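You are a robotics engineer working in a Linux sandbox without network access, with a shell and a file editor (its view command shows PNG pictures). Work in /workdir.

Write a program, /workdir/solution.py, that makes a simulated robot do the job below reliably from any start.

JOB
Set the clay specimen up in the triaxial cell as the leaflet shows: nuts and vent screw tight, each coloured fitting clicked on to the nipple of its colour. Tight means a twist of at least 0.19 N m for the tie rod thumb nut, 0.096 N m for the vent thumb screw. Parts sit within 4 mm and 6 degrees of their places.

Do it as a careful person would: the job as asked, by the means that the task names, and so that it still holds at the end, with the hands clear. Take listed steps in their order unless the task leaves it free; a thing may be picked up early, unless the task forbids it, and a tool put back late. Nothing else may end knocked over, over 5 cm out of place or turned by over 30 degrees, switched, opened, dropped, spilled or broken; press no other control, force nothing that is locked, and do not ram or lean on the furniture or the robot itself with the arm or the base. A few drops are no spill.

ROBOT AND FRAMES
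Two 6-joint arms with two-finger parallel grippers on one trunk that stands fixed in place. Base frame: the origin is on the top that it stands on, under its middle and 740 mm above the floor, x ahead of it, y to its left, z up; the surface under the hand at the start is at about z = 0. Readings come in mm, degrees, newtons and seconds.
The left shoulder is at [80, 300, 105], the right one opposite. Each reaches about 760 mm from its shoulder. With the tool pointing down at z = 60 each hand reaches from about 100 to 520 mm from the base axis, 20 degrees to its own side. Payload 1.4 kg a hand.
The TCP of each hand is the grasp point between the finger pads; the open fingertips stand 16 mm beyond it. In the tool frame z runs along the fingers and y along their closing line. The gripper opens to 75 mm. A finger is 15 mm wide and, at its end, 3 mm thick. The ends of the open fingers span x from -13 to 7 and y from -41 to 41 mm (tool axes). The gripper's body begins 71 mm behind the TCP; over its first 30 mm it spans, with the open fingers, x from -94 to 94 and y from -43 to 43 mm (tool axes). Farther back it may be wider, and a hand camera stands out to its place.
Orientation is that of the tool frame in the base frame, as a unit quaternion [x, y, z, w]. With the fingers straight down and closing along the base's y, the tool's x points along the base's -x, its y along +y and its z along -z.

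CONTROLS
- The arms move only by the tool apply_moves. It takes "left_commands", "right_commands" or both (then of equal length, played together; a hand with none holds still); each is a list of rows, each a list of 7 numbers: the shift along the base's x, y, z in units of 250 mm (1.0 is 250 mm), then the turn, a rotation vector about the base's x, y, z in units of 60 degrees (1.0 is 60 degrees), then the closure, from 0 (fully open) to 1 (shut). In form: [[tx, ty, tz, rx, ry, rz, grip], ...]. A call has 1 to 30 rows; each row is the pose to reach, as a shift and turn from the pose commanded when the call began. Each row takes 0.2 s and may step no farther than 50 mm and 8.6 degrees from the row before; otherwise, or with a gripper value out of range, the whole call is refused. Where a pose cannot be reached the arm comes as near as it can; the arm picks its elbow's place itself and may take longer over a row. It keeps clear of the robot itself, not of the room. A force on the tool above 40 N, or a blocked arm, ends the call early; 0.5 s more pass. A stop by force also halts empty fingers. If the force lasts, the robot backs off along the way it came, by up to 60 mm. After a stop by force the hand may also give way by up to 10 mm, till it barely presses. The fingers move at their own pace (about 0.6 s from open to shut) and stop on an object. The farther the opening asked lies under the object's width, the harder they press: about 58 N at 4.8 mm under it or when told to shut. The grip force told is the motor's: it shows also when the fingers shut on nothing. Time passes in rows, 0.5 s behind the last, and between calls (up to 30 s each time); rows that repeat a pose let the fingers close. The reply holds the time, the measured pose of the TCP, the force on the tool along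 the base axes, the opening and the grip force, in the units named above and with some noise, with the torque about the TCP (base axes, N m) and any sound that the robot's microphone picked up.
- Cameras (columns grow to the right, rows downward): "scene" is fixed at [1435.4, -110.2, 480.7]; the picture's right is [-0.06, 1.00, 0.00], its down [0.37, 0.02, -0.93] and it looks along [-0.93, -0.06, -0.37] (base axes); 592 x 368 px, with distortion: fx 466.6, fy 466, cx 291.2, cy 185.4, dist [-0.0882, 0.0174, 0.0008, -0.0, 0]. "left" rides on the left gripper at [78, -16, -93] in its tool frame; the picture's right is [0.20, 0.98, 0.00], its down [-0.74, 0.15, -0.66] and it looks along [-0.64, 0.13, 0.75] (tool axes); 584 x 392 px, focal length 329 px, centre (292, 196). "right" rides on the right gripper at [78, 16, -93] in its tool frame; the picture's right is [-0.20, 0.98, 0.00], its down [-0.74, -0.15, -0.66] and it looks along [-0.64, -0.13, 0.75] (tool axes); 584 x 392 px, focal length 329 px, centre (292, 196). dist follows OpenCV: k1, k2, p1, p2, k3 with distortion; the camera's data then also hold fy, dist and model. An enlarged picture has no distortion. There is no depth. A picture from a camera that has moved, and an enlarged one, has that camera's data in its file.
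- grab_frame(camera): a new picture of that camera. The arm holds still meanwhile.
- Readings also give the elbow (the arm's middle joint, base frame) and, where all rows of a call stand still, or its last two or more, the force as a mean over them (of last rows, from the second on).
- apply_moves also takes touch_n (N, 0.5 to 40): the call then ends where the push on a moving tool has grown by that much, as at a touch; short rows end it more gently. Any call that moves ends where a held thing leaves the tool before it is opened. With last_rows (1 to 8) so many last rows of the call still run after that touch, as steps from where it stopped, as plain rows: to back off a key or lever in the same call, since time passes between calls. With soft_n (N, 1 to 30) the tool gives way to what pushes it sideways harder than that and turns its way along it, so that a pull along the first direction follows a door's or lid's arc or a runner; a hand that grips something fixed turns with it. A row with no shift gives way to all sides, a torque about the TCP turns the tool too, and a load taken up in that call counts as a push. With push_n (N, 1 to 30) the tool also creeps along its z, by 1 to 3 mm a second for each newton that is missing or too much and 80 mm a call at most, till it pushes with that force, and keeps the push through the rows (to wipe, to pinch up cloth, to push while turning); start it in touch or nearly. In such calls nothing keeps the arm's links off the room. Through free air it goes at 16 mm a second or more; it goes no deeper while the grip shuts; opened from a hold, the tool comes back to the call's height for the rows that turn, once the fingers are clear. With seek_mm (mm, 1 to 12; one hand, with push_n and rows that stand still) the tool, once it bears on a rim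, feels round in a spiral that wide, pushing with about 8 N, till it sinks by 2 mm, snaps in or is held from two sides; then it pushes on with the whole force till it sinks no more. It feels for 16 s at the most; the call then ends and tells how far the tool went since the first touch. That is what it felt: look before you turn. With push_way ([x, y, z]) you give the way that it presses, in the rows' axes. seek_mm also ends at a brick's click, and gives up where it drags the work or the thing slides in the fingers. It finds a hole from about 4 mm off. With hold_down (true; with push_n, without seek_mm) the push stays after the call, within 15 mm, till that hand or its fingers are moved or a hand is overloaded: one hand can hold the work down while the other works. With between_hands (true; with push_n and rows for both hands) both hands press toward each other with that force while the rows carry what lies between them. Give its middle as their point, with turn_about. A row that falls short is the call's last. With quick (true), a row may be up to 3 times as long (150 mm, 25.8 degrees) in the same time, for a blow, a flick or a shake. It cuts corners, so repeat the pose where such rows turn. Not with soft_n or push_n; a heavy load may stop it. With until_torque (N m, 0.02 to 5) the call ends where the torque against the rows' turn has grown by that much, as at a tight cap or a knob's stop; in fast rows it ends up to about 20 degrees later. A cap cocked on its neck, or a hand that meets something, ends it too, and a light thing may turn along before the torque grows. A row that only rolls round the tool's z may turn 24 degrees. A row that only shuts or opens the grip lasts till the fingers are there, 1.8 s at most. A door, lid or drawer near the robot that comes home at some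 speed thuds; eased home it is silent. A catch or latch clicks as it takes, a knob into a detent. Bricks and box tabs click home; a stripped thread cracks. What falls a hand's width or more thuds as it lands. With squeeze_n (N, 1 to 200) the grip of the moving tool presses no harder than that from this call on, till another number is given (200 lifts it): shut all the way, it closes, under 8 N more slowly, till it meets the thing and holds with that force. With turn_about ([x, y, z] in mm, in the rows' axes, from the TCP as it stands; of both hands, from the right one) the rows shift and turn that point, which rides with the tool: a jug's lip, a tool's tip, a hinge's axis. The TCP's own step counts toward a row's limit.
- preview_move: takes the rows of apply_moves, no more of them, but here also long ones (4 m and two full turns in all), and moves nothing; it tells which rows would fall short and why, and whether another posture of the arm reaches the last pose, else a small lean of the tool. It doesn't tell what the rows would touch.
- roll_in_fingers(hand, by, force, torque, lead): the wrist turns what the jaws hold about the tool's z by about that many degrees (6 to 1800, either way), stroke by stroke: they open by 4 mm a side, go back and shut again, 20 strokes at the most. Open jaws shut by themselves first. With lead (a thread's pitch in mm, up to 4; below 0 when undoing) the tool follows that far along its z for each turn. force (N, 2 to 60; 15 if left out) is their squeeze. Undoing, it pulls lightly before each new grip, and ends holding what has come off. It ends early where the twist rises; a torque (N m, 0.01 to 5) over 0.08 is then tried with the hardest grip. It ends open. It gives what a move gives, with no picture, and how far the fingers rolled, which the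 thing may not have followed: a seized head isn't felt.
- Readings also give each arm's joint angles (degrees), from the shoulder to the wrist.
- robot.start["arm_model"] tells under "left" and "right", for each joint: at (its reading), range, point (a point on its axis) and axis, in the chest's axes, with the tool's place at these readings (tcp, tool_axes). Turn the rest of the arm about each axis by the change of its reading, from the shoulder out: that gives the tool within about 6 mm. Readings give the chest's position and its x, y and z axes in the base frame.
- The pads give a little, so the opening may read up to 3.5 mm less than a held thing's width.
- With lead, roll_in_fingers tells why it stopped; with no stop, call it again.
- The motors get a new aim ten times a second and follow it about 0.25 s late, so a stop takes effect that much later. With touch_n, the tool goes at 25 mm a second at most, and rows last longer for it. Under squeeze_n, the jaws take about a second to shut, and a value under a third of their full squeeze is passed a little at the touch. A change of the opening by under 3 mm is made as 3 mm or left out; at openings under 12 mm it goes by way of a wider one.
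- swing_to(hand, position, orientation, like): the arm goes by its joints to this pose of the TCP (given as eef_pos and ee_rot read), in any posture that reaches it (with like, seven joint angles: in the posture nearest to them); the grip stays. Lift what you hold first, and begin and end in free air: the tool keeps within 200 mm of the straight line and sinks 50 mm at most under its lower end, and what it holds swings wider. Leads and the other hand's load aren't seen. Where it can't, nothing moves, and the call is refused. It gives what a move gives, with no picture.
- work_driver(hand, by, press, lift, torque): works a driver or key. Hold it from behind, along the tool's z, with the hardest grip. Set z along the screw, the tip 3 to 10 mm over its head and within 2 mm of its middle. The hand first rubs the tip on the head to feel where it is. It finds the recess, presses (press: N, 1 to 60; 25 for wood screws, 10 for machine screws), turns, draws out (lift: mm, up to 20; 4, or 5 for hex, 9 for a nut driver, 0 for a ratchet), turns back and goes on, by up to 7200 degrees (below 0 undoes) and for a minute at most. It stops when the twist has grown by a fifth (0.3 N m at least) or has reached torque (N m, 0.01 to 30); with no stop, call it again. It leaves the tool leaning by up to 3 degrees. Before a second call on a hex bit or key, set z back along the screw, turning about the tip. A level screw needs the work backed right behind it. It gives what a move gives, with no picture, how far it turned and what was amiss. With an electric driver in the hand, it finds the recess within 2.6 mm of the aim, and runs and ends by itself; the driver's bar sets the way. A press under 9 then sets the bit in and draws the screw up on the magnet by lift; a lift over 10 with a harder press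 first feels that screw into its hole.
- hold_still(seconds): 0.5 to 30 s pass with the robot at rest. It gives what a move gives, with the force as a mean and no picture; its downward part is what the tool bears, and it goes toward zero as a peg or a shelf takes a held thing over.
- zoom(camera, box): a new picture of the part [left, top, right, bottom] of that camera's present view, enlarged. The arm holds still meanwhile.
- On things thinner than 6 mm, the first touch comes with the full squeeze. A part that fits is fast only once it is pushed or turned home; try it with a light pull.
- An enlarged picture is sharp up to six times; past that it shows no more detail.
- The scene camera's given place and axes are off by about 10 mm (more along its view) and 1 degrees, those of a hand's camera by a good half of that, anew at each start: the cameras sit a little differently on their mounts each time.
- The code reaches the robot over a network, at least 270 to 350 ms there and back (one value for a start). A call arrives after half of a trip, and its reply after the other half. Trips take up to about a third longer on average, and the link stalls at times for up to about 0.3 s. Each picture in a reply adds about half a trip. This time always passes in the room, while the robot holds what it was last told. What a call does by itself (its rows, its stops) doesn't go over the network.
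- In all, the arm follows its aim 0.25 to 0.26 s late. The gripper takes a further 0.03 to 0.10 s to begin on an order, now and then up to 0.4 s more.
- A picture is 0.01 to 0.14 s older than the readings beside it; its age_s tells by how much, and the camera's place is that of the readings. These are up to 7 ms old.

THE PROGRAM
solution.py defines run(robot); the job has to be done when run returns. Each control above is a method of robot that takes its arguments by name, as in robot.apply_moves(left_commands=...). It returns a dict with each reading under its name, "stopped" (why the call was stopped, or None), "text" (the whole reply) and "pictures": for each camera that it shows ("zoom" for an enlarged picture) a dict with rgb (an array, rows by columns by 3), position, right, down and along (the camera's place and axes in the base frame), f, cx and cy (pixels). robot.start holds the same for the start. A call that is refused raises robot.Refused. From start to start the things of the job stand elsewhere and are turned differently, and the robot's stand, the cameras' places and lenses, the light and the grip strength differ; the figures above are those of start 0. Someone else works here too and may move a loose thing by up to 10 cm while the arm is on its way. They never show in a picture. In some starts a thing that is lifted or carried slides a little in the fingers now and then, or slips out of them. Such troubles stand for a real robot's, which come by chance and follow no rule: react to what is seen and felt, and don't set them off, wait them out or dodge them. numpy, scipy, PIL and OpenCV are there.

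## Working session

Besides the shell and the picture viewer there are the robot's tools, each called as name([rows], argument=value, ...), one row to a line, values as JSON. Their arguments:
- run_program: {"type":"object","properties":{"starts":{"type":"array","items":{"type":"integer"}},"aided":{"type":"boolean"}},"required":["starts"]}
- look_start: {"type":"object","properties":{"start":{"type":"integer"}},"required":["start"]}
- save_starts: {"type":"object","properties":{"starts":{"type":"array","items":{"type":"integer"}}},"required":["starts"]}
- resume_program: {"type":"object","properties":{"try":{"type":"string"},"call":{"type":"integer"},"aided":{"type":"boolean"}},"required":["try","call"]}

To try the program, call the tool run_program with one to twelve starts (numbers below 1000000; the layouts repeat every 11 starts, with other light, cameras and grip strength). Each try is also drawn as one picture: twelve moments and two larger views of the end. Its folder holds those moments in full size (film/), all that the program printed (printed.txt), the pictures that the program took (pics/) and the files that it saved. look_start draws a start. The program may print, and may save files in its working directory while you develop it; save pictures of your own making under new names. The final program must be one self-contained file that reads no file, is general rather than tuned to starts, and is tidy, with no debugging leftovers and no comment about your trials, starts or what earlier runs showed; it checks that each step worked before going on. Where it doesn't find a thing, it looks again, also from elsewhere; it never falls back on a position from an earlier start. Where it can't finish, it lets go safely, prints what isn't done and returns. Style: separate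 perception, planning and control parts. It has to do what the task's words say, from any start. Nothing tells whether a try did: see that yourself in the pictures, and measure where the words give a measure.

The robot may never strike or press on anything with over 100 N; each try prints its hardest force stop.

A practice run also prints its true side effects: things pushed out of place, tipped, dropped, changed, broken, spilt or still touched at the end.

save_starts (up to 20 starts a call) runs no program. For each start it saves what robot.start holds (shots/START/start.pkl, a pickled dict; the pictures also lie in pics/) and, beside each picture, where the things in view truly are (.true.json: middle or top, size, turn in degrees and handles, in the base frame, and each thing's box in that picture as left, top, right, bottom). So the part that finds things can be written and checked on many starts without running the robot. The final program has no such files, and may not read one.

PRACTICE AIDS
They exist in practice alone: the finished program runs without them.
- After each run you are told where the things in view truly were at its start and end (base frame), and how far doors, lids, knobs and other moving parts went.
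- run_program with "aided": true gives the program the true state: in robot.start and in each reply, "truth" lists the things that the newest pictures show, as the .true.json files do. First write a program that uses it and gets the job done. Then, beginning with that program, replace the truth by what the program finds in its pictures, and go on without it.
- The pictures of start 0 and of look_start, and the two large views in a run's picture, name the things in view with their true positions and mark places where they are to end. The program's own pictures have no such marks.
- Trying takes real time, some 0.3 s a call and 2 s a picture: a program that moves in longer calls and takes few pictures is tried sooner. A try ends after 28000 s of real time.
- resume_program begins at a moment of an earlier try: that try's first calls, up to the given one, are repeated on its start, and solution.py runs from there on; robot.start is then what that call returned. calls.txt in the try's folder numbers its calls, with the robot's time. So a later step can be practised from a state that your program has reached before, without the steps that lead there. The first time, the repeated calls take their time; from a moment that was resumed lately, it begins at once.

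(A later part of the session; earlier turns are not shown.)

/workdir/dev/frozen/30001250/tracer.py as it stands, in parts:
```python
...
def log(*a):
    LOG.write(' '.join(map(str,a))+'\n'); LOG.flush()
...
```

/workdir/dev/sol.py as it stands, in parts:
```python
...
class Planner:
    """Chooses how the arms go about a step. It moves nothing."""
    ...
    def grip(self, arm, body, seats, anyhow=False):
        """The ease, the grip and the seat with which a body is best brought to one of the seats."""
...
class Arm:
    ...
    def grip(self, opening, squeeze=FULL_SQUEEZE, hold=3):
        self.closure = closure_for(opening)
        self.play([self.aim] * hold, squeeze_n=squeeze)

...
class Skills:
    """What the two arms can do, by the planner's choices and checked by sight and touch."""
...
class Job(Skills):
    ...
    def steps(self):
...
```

```bash
cd /workdir; wc -l src/*.py; cat src/j_job.py
```

```text
   340 src/a_geometry.py
   181 src/b_parts.py
   464 src/d_fit.py
   272 src/d_sight.py
    89 src/e_kin.py
   143 src/f_hand.py
   193 src/g_plan.py
   467 src/g_tasks.py
   233 src/h_arm.py
   408 src/i_skills.py
   381 src/j_job.py
  3171 total


# =====================================================================================
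# The job, in the leaflet's order
# =====================================================================================
TRIES = 6
MISHAPS = (Trouble, ArithmeticError, LookupError, TypeError, ValueError, cv2.error)  # a fit or a plan may break down, too


class Job(Skills):
    """The steps. Each can be begun again after a trouble."""

    def __init__(self, robot):
        super().__init__(robot)
        self.seated, self.unseen, self.rest_home = {}, [], None

    def steps(self):
        rods = range(len(RODS))
        return [
            ('finding the parts', self.find_parts),
            *((f'calibrating the {arm.side} arm', self.calibrate, arm) for arm in (self.right, self.left)),
            ('finding the hidden parts', self.find_hidden),
            *((f'the {colour} fitting', self.connect, colour) for colour in ('red', 'blue', 'yellow')),
            ('setting the chamber aside', self.park, 'chamber'),
            ('setting the specimen aside', self.park_specimen),
            ('setting the loading pad aside', self.park_pad),
            ('the lower disc', self.pile_disc, PEDESTAL_TOP),
            ('the specimen', self.pile, 'specimen', PEDESTAL_TOP + 8),
            ('the upper disc', self.pile_disc, PEDESTAL_TOP + 84),
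            ('the loading pad', self.pile, 'pad', PEDESTAL_TOP + 92),
            ('putting the disc rest back', self.return_rest),
            ('the chamber', self.set_chamber),
            ('the head', self.set_head),
            *((f'washer {rod + 1}', self.set_washer, rod) for rod in rods),
            *(step for rod in rods for step in ((f'starting nut {rod + 1}', self.start_nut, rod),
                                                (f'running nut {rod + 1} down', self.run_nut, rod))),
            ('tightening the nuts', self.tighten_nuts),
            ('starting the vent screw', self.start_vent),
            ('running the vent screw down', self.run_vent),
            ('tightening the vent screw', self.tighten_vent),
            ('the ram', self.set_ram),
        ]

    def carry_out(self, step, *arguments):
        """Tries a step till it works; after every second trouble with a new grip."""
        for self.failures in range(TRIES):
            try:
                return step(*arguments)
            except MISHAPS as trouble:
                if self.failures == TRIES - 1:
                    raise
                with suppress(*MISHAPS):
                    self.stop_watching()
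                    for arm in (self.right, self.left):
                        if arm.load and (self.failures % 2 or isinstance(trouble, BadHold)):
                            self.put_back(arm)

    def seat(self, at, **how):
        return Seat(Pose(None, at), self.plan.named('base'), **how)

    def top(self):
        return self.plan.named('base').pose((0, 0, ROD_TOP - 8))

    def bring(self, arm, name, seat):
        """Has the arm hold a loose part of this name, gripped so that it can go to the seat."""
        if arm.load and arm.load.name != name:
            raise BadHold(f'the {arm.load.name} is still in the hand')
        if arm.load is None:
            loose = [body for body in self.sight.bodies if body.name == name and body not in self.seated.values()]
            loose = [body for body in loose if body.lost] or loose
            body = loose[0] if len(loose) == 1 else max(loose, key=lambda body: self.plan.grip(arm, body, [seat])[0])
            self.fetch(arm, body, lambda: self.plan.grip(arm, body, [seat]))
        return arm.load

    def install(self, name, seat, put, height=3.0):
        """Has `put` take a part to its seat, unless one has got there before, and looks whether it is there."""
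        def on_seat(part):
            off = part.pose.pos - seat.pose.pos
            stands = part is not arm.load and not part.lost and not part.tipped
            turned = seat.keyed and abs(wrap(part.pose.yaw - seat.pose.yaw)) > 6 * DEG
            return part.name == name and stands and not turned and norm(off[:2]) < aside and abs(off[2]) < height

        arm, aside = self.right, 7.0 if seat.gate is None else 3.3  # what a rod or a hole guides cannot lie off centre
        body = next(filter(on_seat, self.sight.bodies), None) or put(name, seat)
        doubt = spread(1.5, (1, 1, 0.5 * body.shape.turns))
        for _ in range(2):
            if self.look(arm, body.middle, np.clip(body.shape.extent + 25, 50, 95), body, doubt):
                break
            arm.line(raised(arm.pose, 15, 10))
        else:
            try:
                self.find_again(arm, body)
            except Trouble:
                body.lost = False
                self.unseen.append(name)
        if not on_seat(body):
            body.lost = True
            raise Trouble(f'the {name} is not on its seat')
        self.seated[name, tuple(seat.local.pos)] = body

    def occupant(self, name, seat):
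        return self.seated[name, tuple(seat.local.pos)]

    def find_parts(self):
        """Surveys the table. The hands may hide the base, so they are lifted for another try."""
        if self.failures:
            for arm in self.plan.arms:
                arm.line(raised(arm.pose, 10, 30))
        self.sight.survey(self.plan.arms)
        self.plan.mark_table()
        self.insist(not self.plan.named('base').lost, 'the cell base')

    def find_hidden(self):
        for body in self.sight.bodies:
            if body.lost and body.name != 'leaflet':
                self.find_again(self.left if body.name in NIPPLES else self.right, body)
        self.plan.mark_table()
        self.rest_home = self.plan.named('rest').pose

    def calibrate(self, arm):
        """Learns an arm's errors from pictures of the base out of different postures."""
        arm.model = ArmModel(arm.side)
        arm.locate()
        arm.model.learn(arm.joints, arm.factors, arm.read, np.linalg.inv(spread((4, 4, 2), 100)))
        shots = []
        for posture in self.plan.calibration(arm):
            self.travel(arm, posture, 35, 42)
            arm.pause(0.5)
            shots.append((self.sight.hand_view(arm), arm.joints, arm.slack))
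        self.insist(self.sight.learn_mount(arm, [view for view, _, _ in shots]), 'a finger')
        self.insist(self.sight.learn_arm(arm, shots) >= 4, 'the cell base')
        self.stand_aside(arm)

    def connect(self, colour):
        seat, fitting = self.seat((*NIPPLES[colour], NIPPLE_FOOT), way=((0, -2), (0, 35))), self.plan.named(colour)
        arm = max(self.plan.arms, key=lambda arm: 1 if arm.load else min(self.plan.access(arm, fitting, seat), 0.12))
        if colour not in self.seated:
            body, mouth = self.bring(arm, colour, seat), NIPPLE_TOP - NIPPLE_FOOT
            tool = self.way_to(arm, seat)
            self.go(arm, tool(mouth + 20))
            self.check_hold(arm)
            self.insert(arm, seat, tool, mouth, 55)
            self.descend(arm, tool, 2)
            self.click(arm, tool)
            self.seated[colour] = body
        if arm.load:
            self.leave(arm, seat)
        if arm is self.right or len(self.seated) == len(NIPPLES):
            self.stand_aside(arm)

    def park(self, name, spots=None):
        """Stands a part where it is not in the way, or on the best of the spots that a function gives."""
        arm, body = self.right, self.plan.named(name)
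        spots = spots or (lambda: self.plan.parking(arm, body))
        if arm.load is None:
            seat = self.fetch(arm, body, lambda: self.plan.grip(arm, body, spots()))
        else:
            seats = self.plan.parking(arm, body)
            seat = seats[self.failures % len(seats)]
        self.stand(arm, seat)
        self.plan.parked.append(body)

    def park_specimen(self):
        """Leaves it where it is, if it is in nothing's way there and can go straight to the pedestal."""
        arm, body = self.right, self.plan.named('specimen')
        if (self.failures or self.plan.off_lanes(arm, body, body.pose.pos[None])[0] < 60
                or self.plan.grip(arm, body, [self.pile_seat(PEDESTAL_TOP + 8)])[0] < 0.45):
            self.park('specimen')

    def park_pad(self):
        """Frees the post by which the rest is slid."""
        arm, pad = self.right, self.plan.named('pad')
        if arm.load is not pad:
            if pad.at_home and self.plan.reach(arm, pad) < 0.15 + 0.1 * self.failures:
                self.swing_rest()
            if arm.load:
                self.put_back(arm)
        self.park('pad')

    def swing_rest(self):
        """Hooks the ram behind the rest, where the fingers do not reach, and swings its near end in."""
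        arm, rest = self.right, self.plan.named('rest')
        self.bring(arm, 'ram', Seat(self.plan.named('ram').pose))
        self.go(arm, raised(self.plan.hook(arm, rest)[0][0], 25, 40))
        self.check_hold(arm)
        self.insist(self.look(arm, rest.pose((70, -10, 15)), 70, rest, spread((1, 1, 0), (0, 0, 1))), 'the disc rest')
        path, goal = self.plan.hook(arm, rest)
        arm.line(raised(path[0], 0, 16), 6)
        for up in (16, 16, 14, 12, 10, 8, 6, 4, 2, 0):
            arm.steer(raised(path[0], 0, up))
        arm.follow(arm.postures(path), 4)
        arm.line(raised(arm.pose, -8, 40), 10)
        rest.place(goal)
        self.relocate(rest)

    def relocate(self, rest):
        if not self.look(self.right, rest.pose((35, 0, 15)), 90, rest, spread((4, 4, 0), (0, 0, 4))):
            self.find_again(self.right, rest)

    def slide_rest(self, choose):
        arm, rest, post = self.right, self.plan.named('rest'), Pose(None, HOLDS['rest'].at)
        goal = self.fetch(arm, rest, choose)
        path = [between(rest.pose @ post, goal @ post, share) @ (arm.held @ post).inverse()
                for share in np.linspace(0, 1, 16)[1:]]
        try:
            arm.follow(arm.postures(path), 6, hold=1)
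            arm.settle(path[-1], 2.0, 3)
        finally:
            if arm.load:
                self.release(arm, Seat(goal), 18)
        arm.line(raised(arm.pose, 12, 36), 10)
        self.relocate(rest)

    def return_rest(self):
        rest = self.plan.named('rest')
        if np.any(np.greater(apart(rest.pose, self.rest_home), (25, 14))):
            self.slide_rest(lambda: self.plan.slide_back(self.right, rest, self.rest_home))
        if np.any(np.greater(apart(rest.pose, self.rest_home), (43, 24))):
            raise Trouble('the disc rest is not back in its place')

    def pile_disc(self, height):
        arm, rest = self.right, self.plan.named('rest')
        hardest = min((self.plan.reach(arm, disc) for disc in rest.family(self.sight.bodies)[1:]), default=np.inf)
        if arm.load is None and hardest < 0.3 + 0.2 * self.failures:
            self.slide_rest(lambda: self.plan.slide_in(arm, rest))
        self.pile('disc', height)

    def pile_seat(self, height):
        return self.seat((0, 0, height), way=((0, -2), (0, 12), (50, 20), (105, 22)), gate=GATE)

    def pile(self, name, height):
        self.install(name, self.pile_seat(height), self.put_on_pile)

    def put_on_pile(self, name, seat):
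        self.bring(self.right, name, seat)
        return self.stack(self.right, seat)

    def set_chamber(self):
        seat = self.seat((0, 0, PLATE_TOP), way=((0, 0), (0, 40), (0, ROD_TOP - PLATE_TOP + 21)))
        self.install('chamber', seat, self.put_chamber)

    def put_chamber(self, name, seat):
        arm, clear, mouth = self.right, ROD_TOP - PLATE_TOP + 16, SPIGOT_TOP - PLATE_TOP
        self.bring(arm, name, seat)
        tool = self.way_to(arm, seat)
        self.go(arm, tool(clear))
        self.watch(self.top())
        arm.settle(tool(clear), 1.5)
        if self.eye:
            self.insist(self.look(arm, self.top() + 25 * UP, 110), 'the cell')
        arm.settle(tool(clear - 3), 1.5)
        for up in np.arange(clear - 10, mouth + 12, -8):
            arm.steer(tool(up), 0.3)
            self.check_free(arm, tool(up))
        self.insert(arm, seat, tool, mouth, 90)
        self.bear_down(arm, tool, 6, 5.5)
        return self.leave(arm, seat)

    def set_head(self):
        height = PLATE_TOP + CHAMBER_HEIGHT
        self.install('head', self.seat((0, 0, height), way=((0, 0), (0, ROD_TOP - height + 18)), keyed=True), self.put_head)

    def put_head(self, name, seat):
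        arm, head, lever = self.right, self.plan.named(name), (25, 25, 58)
        if arm.load is None and self.plan.grip(arm, head, [seat])[0] < 0.2:
            self.park(name, lambda: self.plan.stopovers(arm, head, seat))
        tool = self.start_on(name, seat, ROD_TOP - seat.local.pos[2], 90, lever)
        self.descend(arm, tool, 0, lever=lever)
        self.bear_down(arm, tool, 2)
        return self.leave(arm, seat)

    def start_on(self, name, seat, mouth, half=45, lever=(8, 8, 3)):
        """Fetches a part and starts it on the rods or in its hole; gives its way."""
        arm = self.right
        self.bring(arm, name, seat)
        tool = self.way_to(arm, seat)
        self.go(arm, tool(mouth + 17))
        self.watch(self.top())
        self.check_hold(arm)
        self.insert(arm, seat, tool, mouth, half, lever)
        return tool

    def rod_seat(self, rod, height):
        return self.seat((*RODS[rod], height), way=((0, 18), (0, ROD_TOP - height + 18)))

    def set_washer(self, rod):
        self.install('washer', self.rod_seat(rod, HEAD_TOP), self.put_washer)

    def put_washer(self, name, seat):
        arm, mouth = self.right, ROD_TOP - HEAD_TOP
        tool = self.start_on(name, seat, mouth)
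        self.descend(arm, tool, 5)
        seen = self.look(arm, seat.pose.pos + 8 * UP, 45)
        if not seen or norm(arm.miss(tool(5)) * (1, 1, 0.6)) > 4:
            arm.line(tool(mouth + 14), 6)
            raise BadHold('the washer is not on its rod')
        body = self.release(arm, seat)
        body.place(seat.pose)
        arm.line(raised(arm.pose, 0, 36), 10)
        return body

    def put_screw(self, name, seat):
        """Starts a nut or the vent screw and turns it a little under a light push, so that its thread takes."""
        arm, (mouth, height) = self.right, THREADS[name][:2]
        tool, foot = self.start_on(name, seat, mouth), seat.pose.pos
        self.descend(arm, tool, height)
        with suppress(Stopped):
            arm.press(tool(height), 2.5)
            poses = [tool(height).turned(turn * DEG * UP, foot) for turn in self.plan.free_turn(arm, tool(height), foot)]
            arm.play([arm.pressing(pose, 2.5) for pose in poses])
            arm.press(poses[-1], 0)
        return self.leave(arm, seat, height)

    def start_nut(self, rod):
        self.install('nut', self.rod_seat(rod, NUT_SEAT), self.put_screw, 11)

    def run_nut(self, rod):
        """A nut that bears on the head before the others are near it would tip the head."""
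        seat = self.rod_seat(rod, NUT_SEAT)
        self.run_down(self.right, self.occupant('nut', seat), seat, 0.5)

    def tighten_all(self, screws):
        """Goes round the screws until each is tight within the few degrees by which the hand gives."""
        for give in (0, 26, 34, 42, 50):
            turns = []
            for body in screws:
                turns.append(self.tighten(self.right, body))
                self.rise_from(self.right, body)
            if max(turns) < give:
                return
        raise Trouble(f'the {screws[0].name} does not stay tight')

    def tighten_nuts(self):
        self.tighten_all([self.occupant('nut', self.rod_seat(rod, NUT_SEAT)) for rod in (2, 1, 0)])

    def vent_seat(self):
        return self.seat((*VENT_HOLE, HEAD_TOP - 8), way=((0, 3), (0, 28)))

    def start_vent(self):
        self.install('vent screw', self.vent_seat(), self.put_screw, 7.5)

    def run_vent(self):
        self.run_down(self.right, self.plan.named('vent screw'), self.vent_seat(), 0.1)

    def tighten_vent(self):
        self.tighten_all([self.plan.named('vent screw')])

    def set_ram(self):
        self.install('ram', self.seat((0, 0, RAM_FOOT), way=((0, 0), (0, BOSS_MOUTH - RAM_FOOT + 18))), self.put_ram)

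    def put_ram(self, name, seat):
        arm, tool = self.right, self.start_on(name, seat, BOSS_MOUTH - RAM_FOOT)
        self.descend(arm, tool, 0)
        self.bear_down(arm, tool, 1.5)
        return self.leave(arm, seat)

    def withdraw(self):
        """Puts down whatever is still in a hand, and takes both arms out of the way."""
        for arm in (self.right, self.left):
            with suppress(*MISHAPS):
                if arm.load:
                    self.put_back(arm)
            with suppress(*MISHAPS):
                if arm.load:
                    self.stand(arm, self.plan.parking(arm, arm.load)[0], np.inf)
            with suppress(*MISHAPS):
                self.stand_aside(arm)


def run(robot):
    job = Job(robot)
    steps = job.steps()
    for done, (_, *step) in enumerate(steps):
        try:
            job.carry_out(*step)
        except MISHAPS as trouble:
            print(f'Stopped: {trouble}. Not done:', ', '.join(name for name, *_ in steps[done:]))
            break
    job.withdraw()
    if job.unseen:
        print('Put in place, but not seen there afterwards:', ', '.join(job.unseen))
```

```bash
cd /workdir; cat dev/launch.py; cat dev/ch4.py; cat dev/tracer.py
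```

```text
"""python3 launch.py [choose-file]: freezes sol.py + tracer.py and writes solution.py"""
import sys,os,shutil,time,subprocess
subprocess.run(['python3','/workdir/dev/build.py'])
d='/workdir/dev/frozen/'+time.strftime('%d%H%M%S'); os.makedirs(d)
for f in('sol.py','tracer.py'): shutil.copy('/workdir/dev/'+f,d)
ch=open(sys.argv[1]).read() if len(sys.argv)>1 else 'choose=None\n'
open('/workdir/solution.py','w').write(f"import os; os.environ['OMP_NUM_THREADS']='1'\nimport sys; sys.path.insert(0,'{d}')\nimport tracer\nfrom sol import *\n{ch}\ndef run(robot): tracer.run(robot,choose)\n")
subprocess.run(['python3','/workdir/dev/smoke.py']); print(d)
co=Job.carry_out; S={'skip':()}
def carry_out(job,step,*a):
    if step.__name__ in S['skip']: return
    try: co(job,step,*a)
    except MISHAPS as e:
        tracer.log('  !!! GAVE UP',step.__name__,a); job.withdraw(); n=step.__name__
        for b in job.sight.bodies:
            if b.lost or b.tipped: b.lost=False
        if n in('pile','pile_disc','park_specimen','park_pad'): S['skip']=('pile','pile_disc')
        if n in('set_head','set_chamber','park'): raise
Job.carry_out=carry_out
def choose(job,steps,start):
    tracer.DROP['p']=0.5
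    return [s for s in steps if not any(w in s[0] for w in('running','tightening'))]
"""dev only: logs a run to /workdir/logs/<run>/ ; mode by start number"""
import fcntl,os,sys,re,time,pickle,traceback,io
import sol
from sol import *
np.set_printoptions(precision=1,suppress=True,linewidth=250)
RUN=os.path.basename(os.getcwd()); START=int(RUN.split('start')[-1]) if 'start' in RUN else 0
D='/workdir/logs/'+RUN; LOG=None; J=None; R=None; N=0
def log(*a):
    LOG.write(' '.join(map(str,a))+'\n'); LOG.flush()
class Proxy:
    def __init__(s,r): s.r,s.start,s.Refused,s.n,s.clock,s.pics,s.truth,s.last=r,r.start,r.Refused,0,0,[],None,None
    def __getattr__(s,name):
        f=getattr(s.r,name)
        def g(**k):
            try: rep=f(**k)
            except s.Refused as e: log('  REFUSED',name,e); raise
            s.n+=1; s.clock=rep.get('clock',s.clock)
            if rep.get('truth') and k.get('camera')=='scene': s.truth=rep['truth']
            if name in('zoom','grab_frame'): s.pics.append((s.n,{c:{a:b for a,b in p.items() if a!='rgb'} for c,p in rep['pictures'].items()}))
            else:
                s.last=rep
                odd=[l for l in rep.get('text','').splitlines() if not l.startswith(('left_','right_','chest','clock','stops so','truth','left joints','right joints')) and l.strip()]
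                if odd or rep.get('stopped'): log(f'  call{s.n} t{s.clock:.0f}',(' | '.join(odd) or rep.get('stopped')).replace('; the commanded pose is now the measured one','')[:260])
            return rep
        return g
class Pk(pickle.Pickler):
    def persistent_id(s,o):
        if o is R: return('robot',)
        if isinstance(o,Shape): return SID.get(id(o))
        if isinstance(o,np.ndarray) and o.ndim==3 and o.size>1e5: return('img',o.shape)
SID={id(v):(n,k) for n in('SHAPES','FINGERS','PALMS') for k,v in getattr(sol,n).items()}; SID.update({id(v):('LINKS',k) for k,v in enumerate(LINKS)})
def state(args):
    b=io.BytesIO(); Pk(b).dump((J,args)); return b.getvalue()
TN={'base':'cell base','disc':'disc','specimen':'specimen','pad':'pad','chamber':'chamber','head':'head','ram':'ram','nut':'nut','vent screw':'vent','red':'coupler','blue':'coupler','yellow':'sensor'}
def err(b):
    if not R.truth or b.name not in TN: return ''
    c=[np.array(t['centre'],float) for t in R.truth if TN[b.name] in t['name']]
    h=[t['size'][2] for t in R.truth if TN[b.name] in t['name']]
    if not c: return ''
    p=b.pose((0,-27.5*(b.name=='base'),0)); e=min((p+b.pose.axis*z/2-x for x,z in zip(c,h)),key=norm)
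    return f'E{e}'
def six(a,b):
    return f'{b.pos-a.pos}{turn_of(b.rot@a.rot.T)/DEG}'
MER=[]
bf=Sight.best_fit
def best_fit(*a):
    m=bf(*a); MER.append(m); return m
Sight.best_fit=staticmethod(best_fit)
DEPTH=0
def seeing(name):
    f=getattr(Sight,name)
    def g(s,*a,**k):
        global N,DEPTH
        if DEPTH: return f(s,*a,**k)
        N+=1; st=state((name,a,k)); R.pics.clear(); MER.clear(); arm=a[0] if a and name!='survey' else None
        tgt=a[3] if name=='look' and len(a)>3 else a[1] if name=='search' else None
        before={x:x.pose for x in s.bodies}; h0=arm and arm.pose; g0=arm and arm.load and arm.held; t=time.process_time(); DEPTH+=1
        lock=open(f'/workdir/logs/lock{os.getpid()%3}','w')
        if name in('survey','search'): fcntl.flock(lock,fcntl.LOCK_EX)
        try: r=f(s,*a,**k)
        finally: lock.close(); DEPTH-=1; pickle.dump((st,list(R.pics)),open(f'{D}/{N}.pkl','wb'))
        o=f'  {name}#{N} c{R.n} {r if isinstance(r,(bool,np.bool_)) else np.round(r,2) if isinstance(r,float) else ""} {np.round(MER,2).tolist()} {time.process_time()-t:.0f}s'
        if name in('look','place_hand'): o+=' hand'+six(h0,arm.pose)
        if arm and arm.load: o+=f' grasp{arm.pose.rot@(arm.held.pos-g0.pos)}{arm.pose.rot@turn_of(arm.held.rot@g0.rot.T)/DEG}'+(err(arm.load) if name=='look' else '')
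        if tgt: o+=f' {tgt.name}{tgt.pose.pos-before[tgt].pos}{wrap(tgt.pose.yaw-before[tgt].yaw)/DEG:.0f}'+err(tgt)
        if name=='survey': o+=' doubtful '+str([b.name for b in s.bodies if b.lost])+' '+' '.join(b.name+err(b) for b in s.bodies if b.parent is None and b.name in TN)
        log(o); return r
    setattr(Sight,name,g)
for n in('look','in_hand','place_hand','search','survey'): seeing(n)
def after(cls,name,show):
    raw=cls.__dict__[name]; f=getattr(cls,name)
    def g(*a,**k):
        r=f(*a,**k); o=show(a,r)
        if o: log('  '+o)
        return r
    setattr(cls,name,staticmethod(g) if isinstance(raw,staticmethod) else g)
def gs(r): return 'NONE' if r[1] is None else f'{r[0]:.2f} az{r[1].azimuth:.0f} t{r[1].tilt}'
def force(arm): return np.array(R.last.get(arm.side+'_ft_force'))
TR=[]
def tr():
    o=' '.join(TR); TR.clear(); return o
def miss(arm):
    w=arm.model.chain(arm.wanted)[0]; return -arm.miss(w)
after(Arm,'steer',lambda a,r:TR.append('%.1f,%.1f,%.1f'%tuple(miss(a[0]))))
after(Arm,'settle',lambda a,r:f'settle {r:.1f} '+tr()[-60:])
after(Arm,'grip',lambda a,r:a[1]==0 and f'shut {a[0].opening:.1f} miss{miss(a[0])} F{R.last[a[0].side+"_gripper_force"]}')
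after(Arm,'press',lambda a,r:f'press {a[2]} miss{miss(a[0])} F{force(a[0])} tilt{np.arccos(-a[0].pose.axis[2])/DEG:.0f}/{np.arccos(-a[1].axis[2])/DEG:.0f} '+tr())
after(Sight,'centre_on_trunk',lambda a,r:None)
after(Sight,'learn_arm',lambda a,r:f'learnt {r} elbow {a[1].model.elbow_limit:.0f}')
after(Skills,'close_on',lambda a,r:f'close_on {a[2].body.name} az{a[2].azimuth:.0f} t{a[2].tilt} {r}')
after(Skills,'insert',lambda a,r:'insert '+tr())
after(Skills,'feel_for_hole',lambda a,r:f'FEEL {r} miss{miss(a[0])} after '+tr())
after(Skills,'descend',lambda a,r:'descend '+tr())
after(Skills,'stack',lambda a,r:'left '+tr())
after(Skills,'release',lambda a,r:f'released {r.name} at {r.pose.pos} off{r.pose.pos-a[1].pose.pos} t{R.clock:.0f}')
after(Skills,'travel',lambda a,r:f'at {a[1].side[0]}{a[1].pose.pos} miss{miss(a[1])} c{R.n} w{a[1].opening:.1f} '+tr())
after(Skills,'gauge',lambda a,r:f'z {a[2].pose.pos[2]:.2f}')
after(Skills,'tighten',lambda a,r:f'TIGHT {r}')
after(Skills,'put_back',lambda a,r:'PUT BACK')
after(Sight,'learn_mount',lambda a,r:f'mount {r} '+six(camera_mount(a[0].side),a[0].camera.local))
after(Planner,'slide',lambda a,r:'slide '+gs(r)+(f' {a[2].pose.pos[:2]},{a[2].pose.yaw/DEG:.0f}->{r[2].pos[:2]},{r[2].yaw/DEG:.0f}' if r[2] else ''))
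after(Planner,'arc',lambda a,r:f'arc {r and tuple(map(int,r))}')
g0_=Arm.grip
def grip(s,o,*a,**k):
    if sys._getframe(1).f_code.co_name=='tighten' and o: log(f'  twist {s.torque[2]:.2f} miss{miss(s)} az{bearing(ahead(s.pose))/DEG:.0f}')
    return g0_(s,o,*a,**k)
Arm.grip=grip
def carry_out(s,step,*a):
    def f(*a):
        log(f'## {step.__name__}{a} try{s.failures} t{R.clock:.0f} c{R.n} real{time.time()-T0:.0f}')
        open(f'{D}/step{R.n}.pkl','wb').write(state(None))
        try: return step(*a)
        except Trouble as e: log('  !!!',e,'>'.join(f.name for f in traceback.extract_tb(e.__traceback__)[1:] if f.name!='g'),tr()); raise
        except Exception: log('  !!! CRASH',traceback.format_exc()[-900:]); raise
    return co(s,f,*a)
co=Job.carry_out; Job.carry_out=carry_out
ini=Job.__init__
def init(s,r):
    global J
    ini(s,r); J=s
Job.__init__=init
def run(robot,choose=None):
    global LOG,R,T0
    os.makedirs(D,exist_ok=True); LOG=open(D+'/log.txt','w'); R=Proxy(robot); T0=time.time()
    if choose:
        st=Job.steps; Job.steps=lambda s:choose(s,st(s),START)
    try: sol.run(R)
    except Exception: log(traceback.format_exc()); print('crash')
    log(f'## end t{R.clock:.0f} c{R.n} real{time.time()-T0:.0f} cpu{time.process_time():.0f}')
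after(Skills,'make_handy',lambda a,r:'HANDY')
# recovery test: the fingers are opened early in some carries
CH=np.random.default_rng(START); DROP={'armed':False,'row':None,'p':0.0,'n':{}}
pk_=Skills.pick
def pick(s,arm,grip):
    r=pk_(s,arm,grip); b=grip.body; n=DROP['n'].get(id(b),0)
    DROP['armed']=r and b.name!='rest' and n<1 and CH.random()<DROP['p']
    if DROP['armed']: DROP['n'][id(b)]=n+1
    return r
Skills.pick=pick
pl_=Arm.play
def play(s,aims,closures=None,**k):
    if DROP['armed'] and s.load and sys._getframe(2).f_code.co_name=='travel':
        DROP['armed']=False; n=min(int(CH.integers(3,10)),len(aims)); w=s.width; s.width=0
        pl_(s,aims[:n],[s.closure]*max(n-3,0)+[closure_for(w+14)]*min(3,n))
        s.wanted=s.posture; pl_(s,[s.aim]*3); s.grip(0); s.width=w
        log(f'  DROPPED {s.load.name} from {s.load.pose.pos}'); s.feel_load(); return
    return pl_(s,aims,closures,**k)
Arm.play=play
def resume(robot,run_,start,call,first,last=None,snap=None):
    global LOG,R,T0,J
    os.makedirs(D,exist_ok=True); LOG=open(D+'/log.txt','w'); R=Proxy(robot); T0=time.time()
    class U(pickle.Unpickler):
        def persistent_load(s,i):
            if i[0]=='robot': return R
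            if i[0]=='img': return np.zeros(i[1],np.uint8)
            return getattr(sol,i[0])[i[1]]
    J=U(open(f'/workdir/logs/{run_:03d}_start{start}/step{call}.pkl','rb')).load()[0]
    st=J.steps(); nm=[x[0] for x in st]
    try:
        for x in st[nm.index(first):nm.index(last or first)+1]: J.carry_out(*x[1:])
    except Exception: log(traceback.format_exc()); print('crash')
    log(f'## end t{R.clock:.0f} c{R.n} real{time.time()-T0:.0f} cpu{time.process_time():.0f}')
```

```bash
cd /workdir; cat src/i_skills.py
```

```text
# =====================================================================================
# Control: picking, placing, fitting and screwing
# =====================================================================================
CARRYING_PACE = 22.0  # millimetres a row


class Skills:
    """What the two arms can do, by the planner's choices and checked by sight and touch."""

    def __init__(self, robot):
        self.left, self.right = Arm(robot, 'left'), Arm(robot, 'right')
        self.sight = Sight(robot)
        self.plan = Planner(self.sight.bodies, (self.left, self.right))
        self.eye, self.watched = None, None  # the left arm and a point of the cell, while it is watched from the side
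        self.failures = 0                    # at the present step

    def travel(self, arm, goal, margin=16, pace=36):
        """Takes an arm to a posture, round the things and the other arm."""
        for _ in range(3):
            if self.plan.surroundings(arm).gap(arm.posture, 10) < (4 if arm.load else 9):
                arm.line(raised(arm.pose, 5, 14))
        arm.forget()
        other = self.plan.other(arm)
        away = np.abs(other.posture - self.plan.aside(other)).max() < 5
        route = self.plan.route(arm, goal, margin, 5 if away else 30)
        if route is None and not away:
            self.stand_aside(other)
            route = self.plan.route(arm, goal, margin, 5)
        if route is None:
            raise Trouble(f'there is no free way for the {arm.side} arm')
        self.eye = None if arm is self.eye else self.eye
        arm.resync()
        arm.follow(route, CARRYING_PACE if arm.load else pace, hold=1)

    def go(self, arm, pose):
        arm.forget()
        self.travel(arm, arm.posture_for(pose))

    def stand_aside(self, arm):
        self.travel(arm, self.plan.aside(arm), 30, 42)

    def watch(self, point):
        """Has the left hand's camera watch a point from the side, where it can.

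        After repeated troubles the left arm stays away, as it may be what hinders the right one.
        """
        posture = None if self.eye or self.failures % 3 == 2 else self.plan.side_view(self.left, point)
        if posture is not None:
            try:
                self.left.grip(FULL_OPENING, hold=1)
                self.travel(self.left, posture, 25)
            except Trouble:
                return self.stand_aside(self.left)
            self.left.pause(1.5)
            self.sight.place_hand(self.left)
            self.eye, self.watched = self.left, point

    def stop_watching(self):
        if self.eye:
            self.stand_aside(self.eye)

    def look(self, arm, point, half, target=None, doubt=STANDING):
        arm.pause(0.7)
        watched = self.eye and self.eye is not arm and norm(point - self.watched) < 70
        return self.sight.look(arm, point, half, target, doubt, self.eye if watched else None)

    def find_again(self, arm, body):
        """Looks for a body from one viewpoint after another, first nearby and then all over the table."""
        body.lost, last = True, body.pose.pos
        self.stop_watching()
        for looker, point, turn, reach in self.plan.tour(arm, last):
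            with suppress(Trouble):
                if LIKELY < self.search_from(looker, body, point, turn, reach) <= FOUND:
                    self.search_from(looker, body, body.pose.pos, 25, 50)
            if not body.lost:
                return None if looker is arm else self.stand_aside(looker)
        raise Trouble(f'the {body.name} is not to be seen anywhere')

    def search_from(self, arm, body, point, turn, reach):
        """Looks towards a point, turned by an angle, for a body within reach of it; gives the merit of the find."""
        if arm.load is None:
            arm.grip(FULL_OPENING, hold=1)
        turns = turn + np.array([0, 15, -15, 30, -30])
        posture = next(self.plan.viewpoints(arm, point * (1, 1, 0), turns, (260, 340, 420, 500)), None)
        if posture is not None:
            self.travel(arm, posture, 25)
        arm.pause(0.7)
        area = np.clip((point[:2] - reach, point[:2] + reach), *TABLE_AREA)
        return self.sight.search(arm, body, area, self.plan.arms)

    def fetch(self, arm, body, choose):
        """Picks a body up by the grip that `choose` plans, and gives the goal that was planned with it."""
        self.stop_watching()
        for attempt in range(4):
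            if attempt or body.lost:
                self.find_again(arm, body)
            _, grip, goal = choose()
            if not grip and body.tipped and body.name in ENDS_ALIKE:
                body.place(body.pose @ Pose(rot_y(np.pi), body.shape.bounds[1][2] * UP))
                _, grip, goal = choose()
            if grip and self.pick(arm, grip):
                return goal
            if not grip and (attempt or body.tipped) and not self.clear_way(body, choose) and HOLDS[body.name].lift:
                self.make_handy(arm, body)
        raise Trouble(f'the {body.name} could not be gripped')

    def clear_way(self, body, choose):
        """Moves a tall part on the table that keeps `choose` from finding a grip on a body; tells whether there was one."""
        for other in map(self.plan.named, ('chamber', 'specimen')):
            if other is not body and other.parent is None and not other.strayed:
                spots = self.plan.clear_spots(self.right, other, choose)
                _, grip, spot = self.plan.grip(self.right, other, spots) if spots else (0, None, None)
                if grip:
                    self.shift(self.right, grip, spot)
                    return True
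        return False

    def make_handy(self, arm, body):
        """Has either arm move a part that has strayed to where this one can use it."""
        places = self.plan.handy_places(arm, body)
        _, grip, place, helper = max(((*self.plan.grip(helper, body, places, True), helper) for helper in self.plan.arms),
                                     key=lambda choice: choice[0] * (2 if choice[-1] is arm else 1))
        if grip:
            self.shift(helper, grip, place)
        if helper is not arm:
            self.stand_aside(helper)

    def shift(self, arm, grip, place):
        """Tries to take a part to another place on the table, and ends with an empty hand."""
        try:
            if self.pick(arm, grip):
                self.stand(arm, place)
        finally:
            if arm.load:
                self.put_back(arm)

    def pick(self, arm, grip):
        taken, lift = self.close_on(arm, grip), HOLDS[grip.body.name].lift
        if taken and lift:
            arm.line(raised(arm.pose, 0, lift), 10, hold=1)
            self.check_hold(arm)
        return taken

    def close_on(self, arm, grip):
        body, hold = grip.body, HOLDS[grip.body.name]
        arm.grip(grip.opening, hold=2)
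        self.go(arm, grip.tool(1))
        doubt = level_spread(body, (2.5, 2.5, 0.3), 1.5)
        point = grip.point if body.shape.extent > 75 else body.middle
        if not self.look(arm, point, np.clip(body.shape.extent + 25, 45, 90), body, doubt):
            return False
        arm.follow(arm.postures([grip.tool(share) for share in (0.9, 0.7, 0.5, 0.3, 0.1)]), 8)
        if arm.settle(grip.tool()) < 4:
            arm.grip(0, hold.squeeze, hold=6)
            if max(hold.width - 4.5, 1.2) < arm.opening < hold.width + 2:
                body.place(grip.squared)
                arm.take(body, grip.point)
                return True
            arm.grip(grip.opening)
        arm.line(grip.tool(1))
        return False

    def check_hold(self, arm):
        """Looks how the load lies in the fingers."""
        self.sight.in_hand(arm)
        shift, turn = apart(arm.grasp.local, arm.first_grasp)
        if shift > 10 or turn > 20:
            raise BadHold(f'the {arm.load.name} has slid far in the fingers')

    def way_to(self, arm, seat):
        """A function that gives the tool's pose with the load a given way above and before its seat."""
        azimuth = self.plan.azimuth(arm, seat)
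        return lambda up, back=0.0: seat.tool(arm.held, azimuth, back, up)

    @staticmethod
    def lower(arm, tool):
        """Brings the load down from a few millimetres up till it barely touches, as a push would shift it."""
        arm.line(tool(7), 6)
        arm.settle(tool(6))
        for up in (4.5, 3, 2, 1, 0.2, -0.5):
            arm.steer(tool(up), 0.4 * (up > 1.5))
            if up < 2.5 and arm.miss(tool(up))[2] < -2.2:
                break

    @staticmethod
    def check_seated(arm, tool, within):
        """Gives how far the load stands proud of its seat. Fingertips that reach below it may land there first."""
        proud = -arm.miss(tool(0))[2]
        if proud > within + max(arm.load.pose.pos[2] - arm.pose(CORNER)[2], 0):
            raise Trouble(f'the {arm.load.name} does not go down on its seat')
        return proud

    def bear_down(self, arm, tool, force, within=4.0):
        """Presses the load on to its seat, and takes its weight off the arm."""
        arm.press(tool(max(-arm.miss(tool(0))[2] - 1.5, 0)), force)
        proud, arm.weight = self.check_seated(arm, tool, within), 0.0
        arm.press(tool(proud - 1), 0)

    @staticmethod
    def release(arm, seat, spread_by=12.0):
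        """Opens the fingers from a load that is on its seat."""
        body = arm.part_with(seat.parent)
        body.place(seat.landing(body.pose))
        arm.grip(arm.width + spread_by)
        return body

    @staticmethod
    def rise_from(arm, body):
        arm.line(raised(arm.pose, 0, body.shape.bounds[1][2] - HOLDS[body.name].low + 20), 10)

    def leave(self, arm, seat, height=0.0):
        """Lets go of a load that its guide holds this high over its seat, and lifts the hand clear."""
        body = self.release(arm, seat, 14)
        body.place(upright(seat.pose.pos + height * UP, body.pose.yaw))
        self.rise_from(arm, body)
        return body

    def stand(self, arm, seat, within=14.0):
        """Stands the load on the table, whose height is less sure far from the cell."""
        tool = self.way_to(arm, seat)
        self.go(arm, tool(24))
        self.sight.in_hand(arm)
        self.lower(arm, tool)
        self.bear_down(arm, tool, 1.5, within)
        self.rise_from(arm, self.release(arm, seat, 18))

    def put_back(self, arm):
        """Takes the load back to its holder, or else to where it came from or to a free place."""
        body, seats = arm.load, []
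        if HOLDS[body.name].depth:
            with suppress(Trouble):
                self.put_in_holder(arm)
        else:
            seats = [arm.origin] * (not isinstance(arm.origin, Bed)) + self.plan.parking(arm, body, 2)
        for seat in seats + [arm.origin] * isinstance(arm.origin, Bed):
            if arm.load:
                with suppress(Trouble):
                    self.stand(arm, seat)

    def put_in_holder(self, arm):
        home, depth = arm.load.home, HOLDS[arm.load.name].depth
        holder = Seat(home.local, home.parent, way=((0, 0), (0, depth + 24)))
        tool = self.way_to(arm, holder)
        self.go(arm, tool(depth + 17))
        self.sight.in_hand(arm)
        self.insert(arm, holder, tool, depth)
        self.descend(arm, tool, 0)
        self.bear_down(arm, tool, 1.5)
        self.leave(arm, holder)

    def stack(self, arm, seat):
        """Takes the load in between two rods, sets it down and draws the hand out again."""
        tool, rails = self.way_to(arm, seat), np.array([-60.0, 0, -60])
        self.go(arm, tool(11, 85))
        self.watch(seat.pose.pos + 10 * UP)
        self.check_hold(arm)
        arm.settle(tool(10, 85), 1.5)
        self.insist(self.look(arm, seat.pose.pos - 45 * ahead(arm.pose), 95), 'the cell')
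        for back in (85, 85, *range(80, -1, -8)):
            arm.steer(tool(10, back), point=rails)
        self.insist(self.look(arm, seat.pose.pos + 10 * UP, 60), 'the cell')
        self.lower(arm, tool)
        proud, arm.weight = self.check_seated(arm, tool, 4.8), 0.0
        arm.steer(tool(proud - 1), 0)
        start = arm.pose
        body = self.release(arm, seat, HOLDS[arm.load.name].width + 2.5 - arm.width)
        for back, up in ((2, 3), (5, 6), (9, 9), (15, 12), (22, 15), (30, 18), (40, 18), (50, 18)):
            arm.steer(raised(start, back, up))
        arm.line(raised(start, 105, 22))
        return body

    def insert(self, arm, seat, tool, mouth, half=45, lever=(8, 8, 3)):
        """Starts the load on to or into its counterpart, which it meets `mouth` over the seat."""
        def sunk():
            miss = arm.miss(tool(mouth))
            return miss[2] > 2.2 and norm(miss[:2]) < 3.5

        for _ in range(4):
            for up in (10, 8, 8):
                arm.steer(tool(mouth + up), lever=lever)
            self.insist(self.look(arm, seat.pose.pos + (mouth + 5) * UP, half), 'the cell')
            for up in (7, 6, 5, 4, 3, 2, 1, 0, -1, -2, -3, -4.5, -6):
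                arm.steer(tool(mouth + up), 0.4 * (up > 1), lever)
                self.check_free(arm, tool(mouth + up))
                if up < -2 and sunk():
                    return
            if self.feel_for_hole(arm, tool(mouth), sunk, 0.8 if seat.keyed else 6):
                return
            arm.line(tool(mouth + 12), 6, hold=2)
            if arm.load.name in THREADS and arm.miss(tool(mouth + 12))[2] > 8:
                return  # its thread holds it
        raise Trouble(f'the {arm.load.name} does not go on')

    @staticmethod
    def check_free(arm, pose):
        if norm(arm.miss(pose)) > 15:
            raise Trouble(f'the {arm.load.name} is caught on its way down')

    @staticmethod
    def feel_for_hole(arm, pose, sunk, twist):
        """Rubs the load round in widening circles, turning it to and fro, till it sinks."""
        for radius in (0, 1.5, 2.5, 3.5, 4.5):
            arm.play([arm.pressing(pose.turned(twist * DEG * np.sin(3 * angle) * UP, pose(arm.point))
                                   .shifted(radius * heading(angle)), 2.0) for angle in np.linspace(0, 2 * np.pi, 19)])
            if sunk():
                return True
        return False

    @staticmethod
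    def descend(arm, tool, to, step=6.0, lever=(8, 8, 3)):
        """Slides the load down along what guides it."""
        arm.push, start = np.zeros(6), -arm.miss(tool(0))[2]
        for up in np.linspace(start, to, 2 + int(abs(start - to) / step))[1:]:
            arm.steer(tool(up), 0, lever)

    @staticmethod
    def click(arm, tool):
        """Presses the load home with harder and harder pushes, and tries it with a light pull."""
        arm.heard = ''
        for force in (16, 21, 26, 31, 37, 44):
            with suppress(Stopped):
                arm.press(tool(2), 10)
                light, rows = (arm.aim, arm.push), arm.paced([arm.pressing(tool(2), force)], 25)
                arm.push = light[1]
                arm.play(rows + rows[-1:] * 2 + rows[-2::-1] + [light[0]])
            heard = 'snap' in arm.heard or 'click' in arm.heard
            if heard:
                break
        risen = 0.0 if heard else np.inf
        with suppress(Stopped):
            arm.press(tool(0), 0)
            arm.press(tool(0), -3, hold=2)
            risen = -arm.miss(tool(0))[2]
            arm.press(tool(0), 0)
        if risen > (6 if heard else 1.5):
            raise Trouble(f'the {arm.load.name} fitting does not click on')

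    @staticmethod
    def swing(arm, body, tilt, start, end, step, force=0.0):
        """Aims that turn the hand about a screw's axis from one azimuth to another."""
        corner = body.pose.pos + HOLDS[body.name].low * UP
        azimuths = np.linspace(start, end, 1 + int(np.ceil(abs(end - start) / step)))[1:]
        arm.bias = np.zeros(6)
        return [arm.pressing(tool_at(corner, azimuth, tilt), force) for azimuth in azimuths]

    def straddle(self, arm, body):
        """Brings the open fingers round a screw, at the start of its widest stroke, which it gives."""
        arc = self.plan.arc(arm, body)
        if arc is None:
            raise Trouble(f'there is no room to turn the {body.name}')
        grip = Grip(body, arc[2], arc[0])
        arm.grip(HOLDS[body.name].width + 13, hold=2)
        self.go(arm, grip.tool(0.8))
        self.gauge(arm, body)
        arm.follow(arm.postures([grip.tool(share) for share in (0.7, 0.5, 0.3, 0.1)]), 8)
        arm.settle(grip.tool(), 1.2)
        return arc

    def gauge(self, arm, body):
        self.insist(self.look(arm, body.middle, 45, body, spread((0.3, 0.3, 1.5), 0)), f'the {body.name}')

    def run_down(self, arm, body, seat, leave):
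        """Turns a screw down, stroke by stroke, till it is `leave` millimetres from its seat."""
        tilt, low, high = self.straddle(arm, body)
        width, drop = HOLDS[body.name].width, THREADS[body.name].pitch * (high - low) / 360
        pinch, stalls = 2.8, 0
        while stalls < 4:
            height = body.pose.pos[2] - seat.pose.pos[2]
            strokes = min(4, int((height - leave) / drop + 0.5))
            if strokes < 1:
                return self.rise_from(arm, body)
            for done in range(0, strokes, 2):
                count = min(strokes - done, 2)
                turn, back = (self.swing(arm, body, tilt, *ends, 22) for ends in ((high, low), (low, high)))
                rows = back[-1:] + turn + turn[-1:] * 2 + back + back[-1:]
                closures = [closure_for(width - pinch)] * (len(turn) + 2) + [closure_for(width + 13)] * (len(back) + 2)
                arm.play(rows * count, closures * count, quick=True)
                body.local = body.local.shifted(-count * drop * UP)
            self.gauge(arm, body)
            if height - (body.pose.pos[2] - seat.pose.pos[2]) < 0.3 * strokes * drop:
                if height < 1.2:
                    return self.rise_from(arm, body)
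                pinch, stalls = pinch + 0.6, stalls + 1
        raise Trouble(f'the {body.name} does not run down its thread')

    def tighten(self, arm, body):
        """Turns a screw till the robot stops for the twist that it takes; gives the angle turned till then."""
        (tilt, low, high), thread = self.straddle(arm, body), THREADS[body.name]
        for stroke in range(12):
            arm.grip(0, thread.squeeze, hold=5)
            try:
                rows = self.swing(arm, body, tilt, high, low, 6)
                arm.play(rows + rows[-1:], until_torque=thread.tight + TWIST_TO_SPARE)
            except Stopped as stop:
                if 'torque' in str(stop):
                    return stroke * (high - low) + abs(wrap(bearing(ahead(arm.pose)) / DEG - high, 360))
                raise
            finally:
                arm.grip(HOLDS[body.name].width + 13, hold=2)
            arm.play(self.swing(arm, body, tilt, low, high, 7.5))
        raise Trouble(f'the {body.name} does not get tight')

    @staticmethod
    def insist(seen, what):
        if not seen:
            raise Trouble(f'{what} is not seen where it should be')
```

```bash
cd /workdir; cat > dev/ch7.py <<'EOF'
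ac=Planner.access
def access(s,arm,body,seat):
    r=ac(s,arm,body,seat); tracer.log(f'  access {arm.side} {body.name} {r:.2f}')
    return min(r,0.11) if arm.side=='left' and tracer.START%2 else r
Planner.access=access
P={'specimen':1.0,'chamber':0.3,'head':0.5}
pk=Skills.pick
def pick(s,arm,grip):
    tracer.DROP['p']=P.get(grip.body.name,0.0); return pk(s,arm,grip)
Skills.pick=pick
def choose(job,steps,start):
    n=[s[0] for s in steps].index('the head')
    return steps[:n+1]
EOF
python3 dev/launch.py dev/ch7.py; grep -cE "^== [0-9]+ ok" /tmp/d3.txt; grep -vE "^== [0-9]+ ok" /tmp/d3.txt | cut -c1-220 | head
```

```text
smoke ok
/workdir/dev/frozen/30015202
12
```

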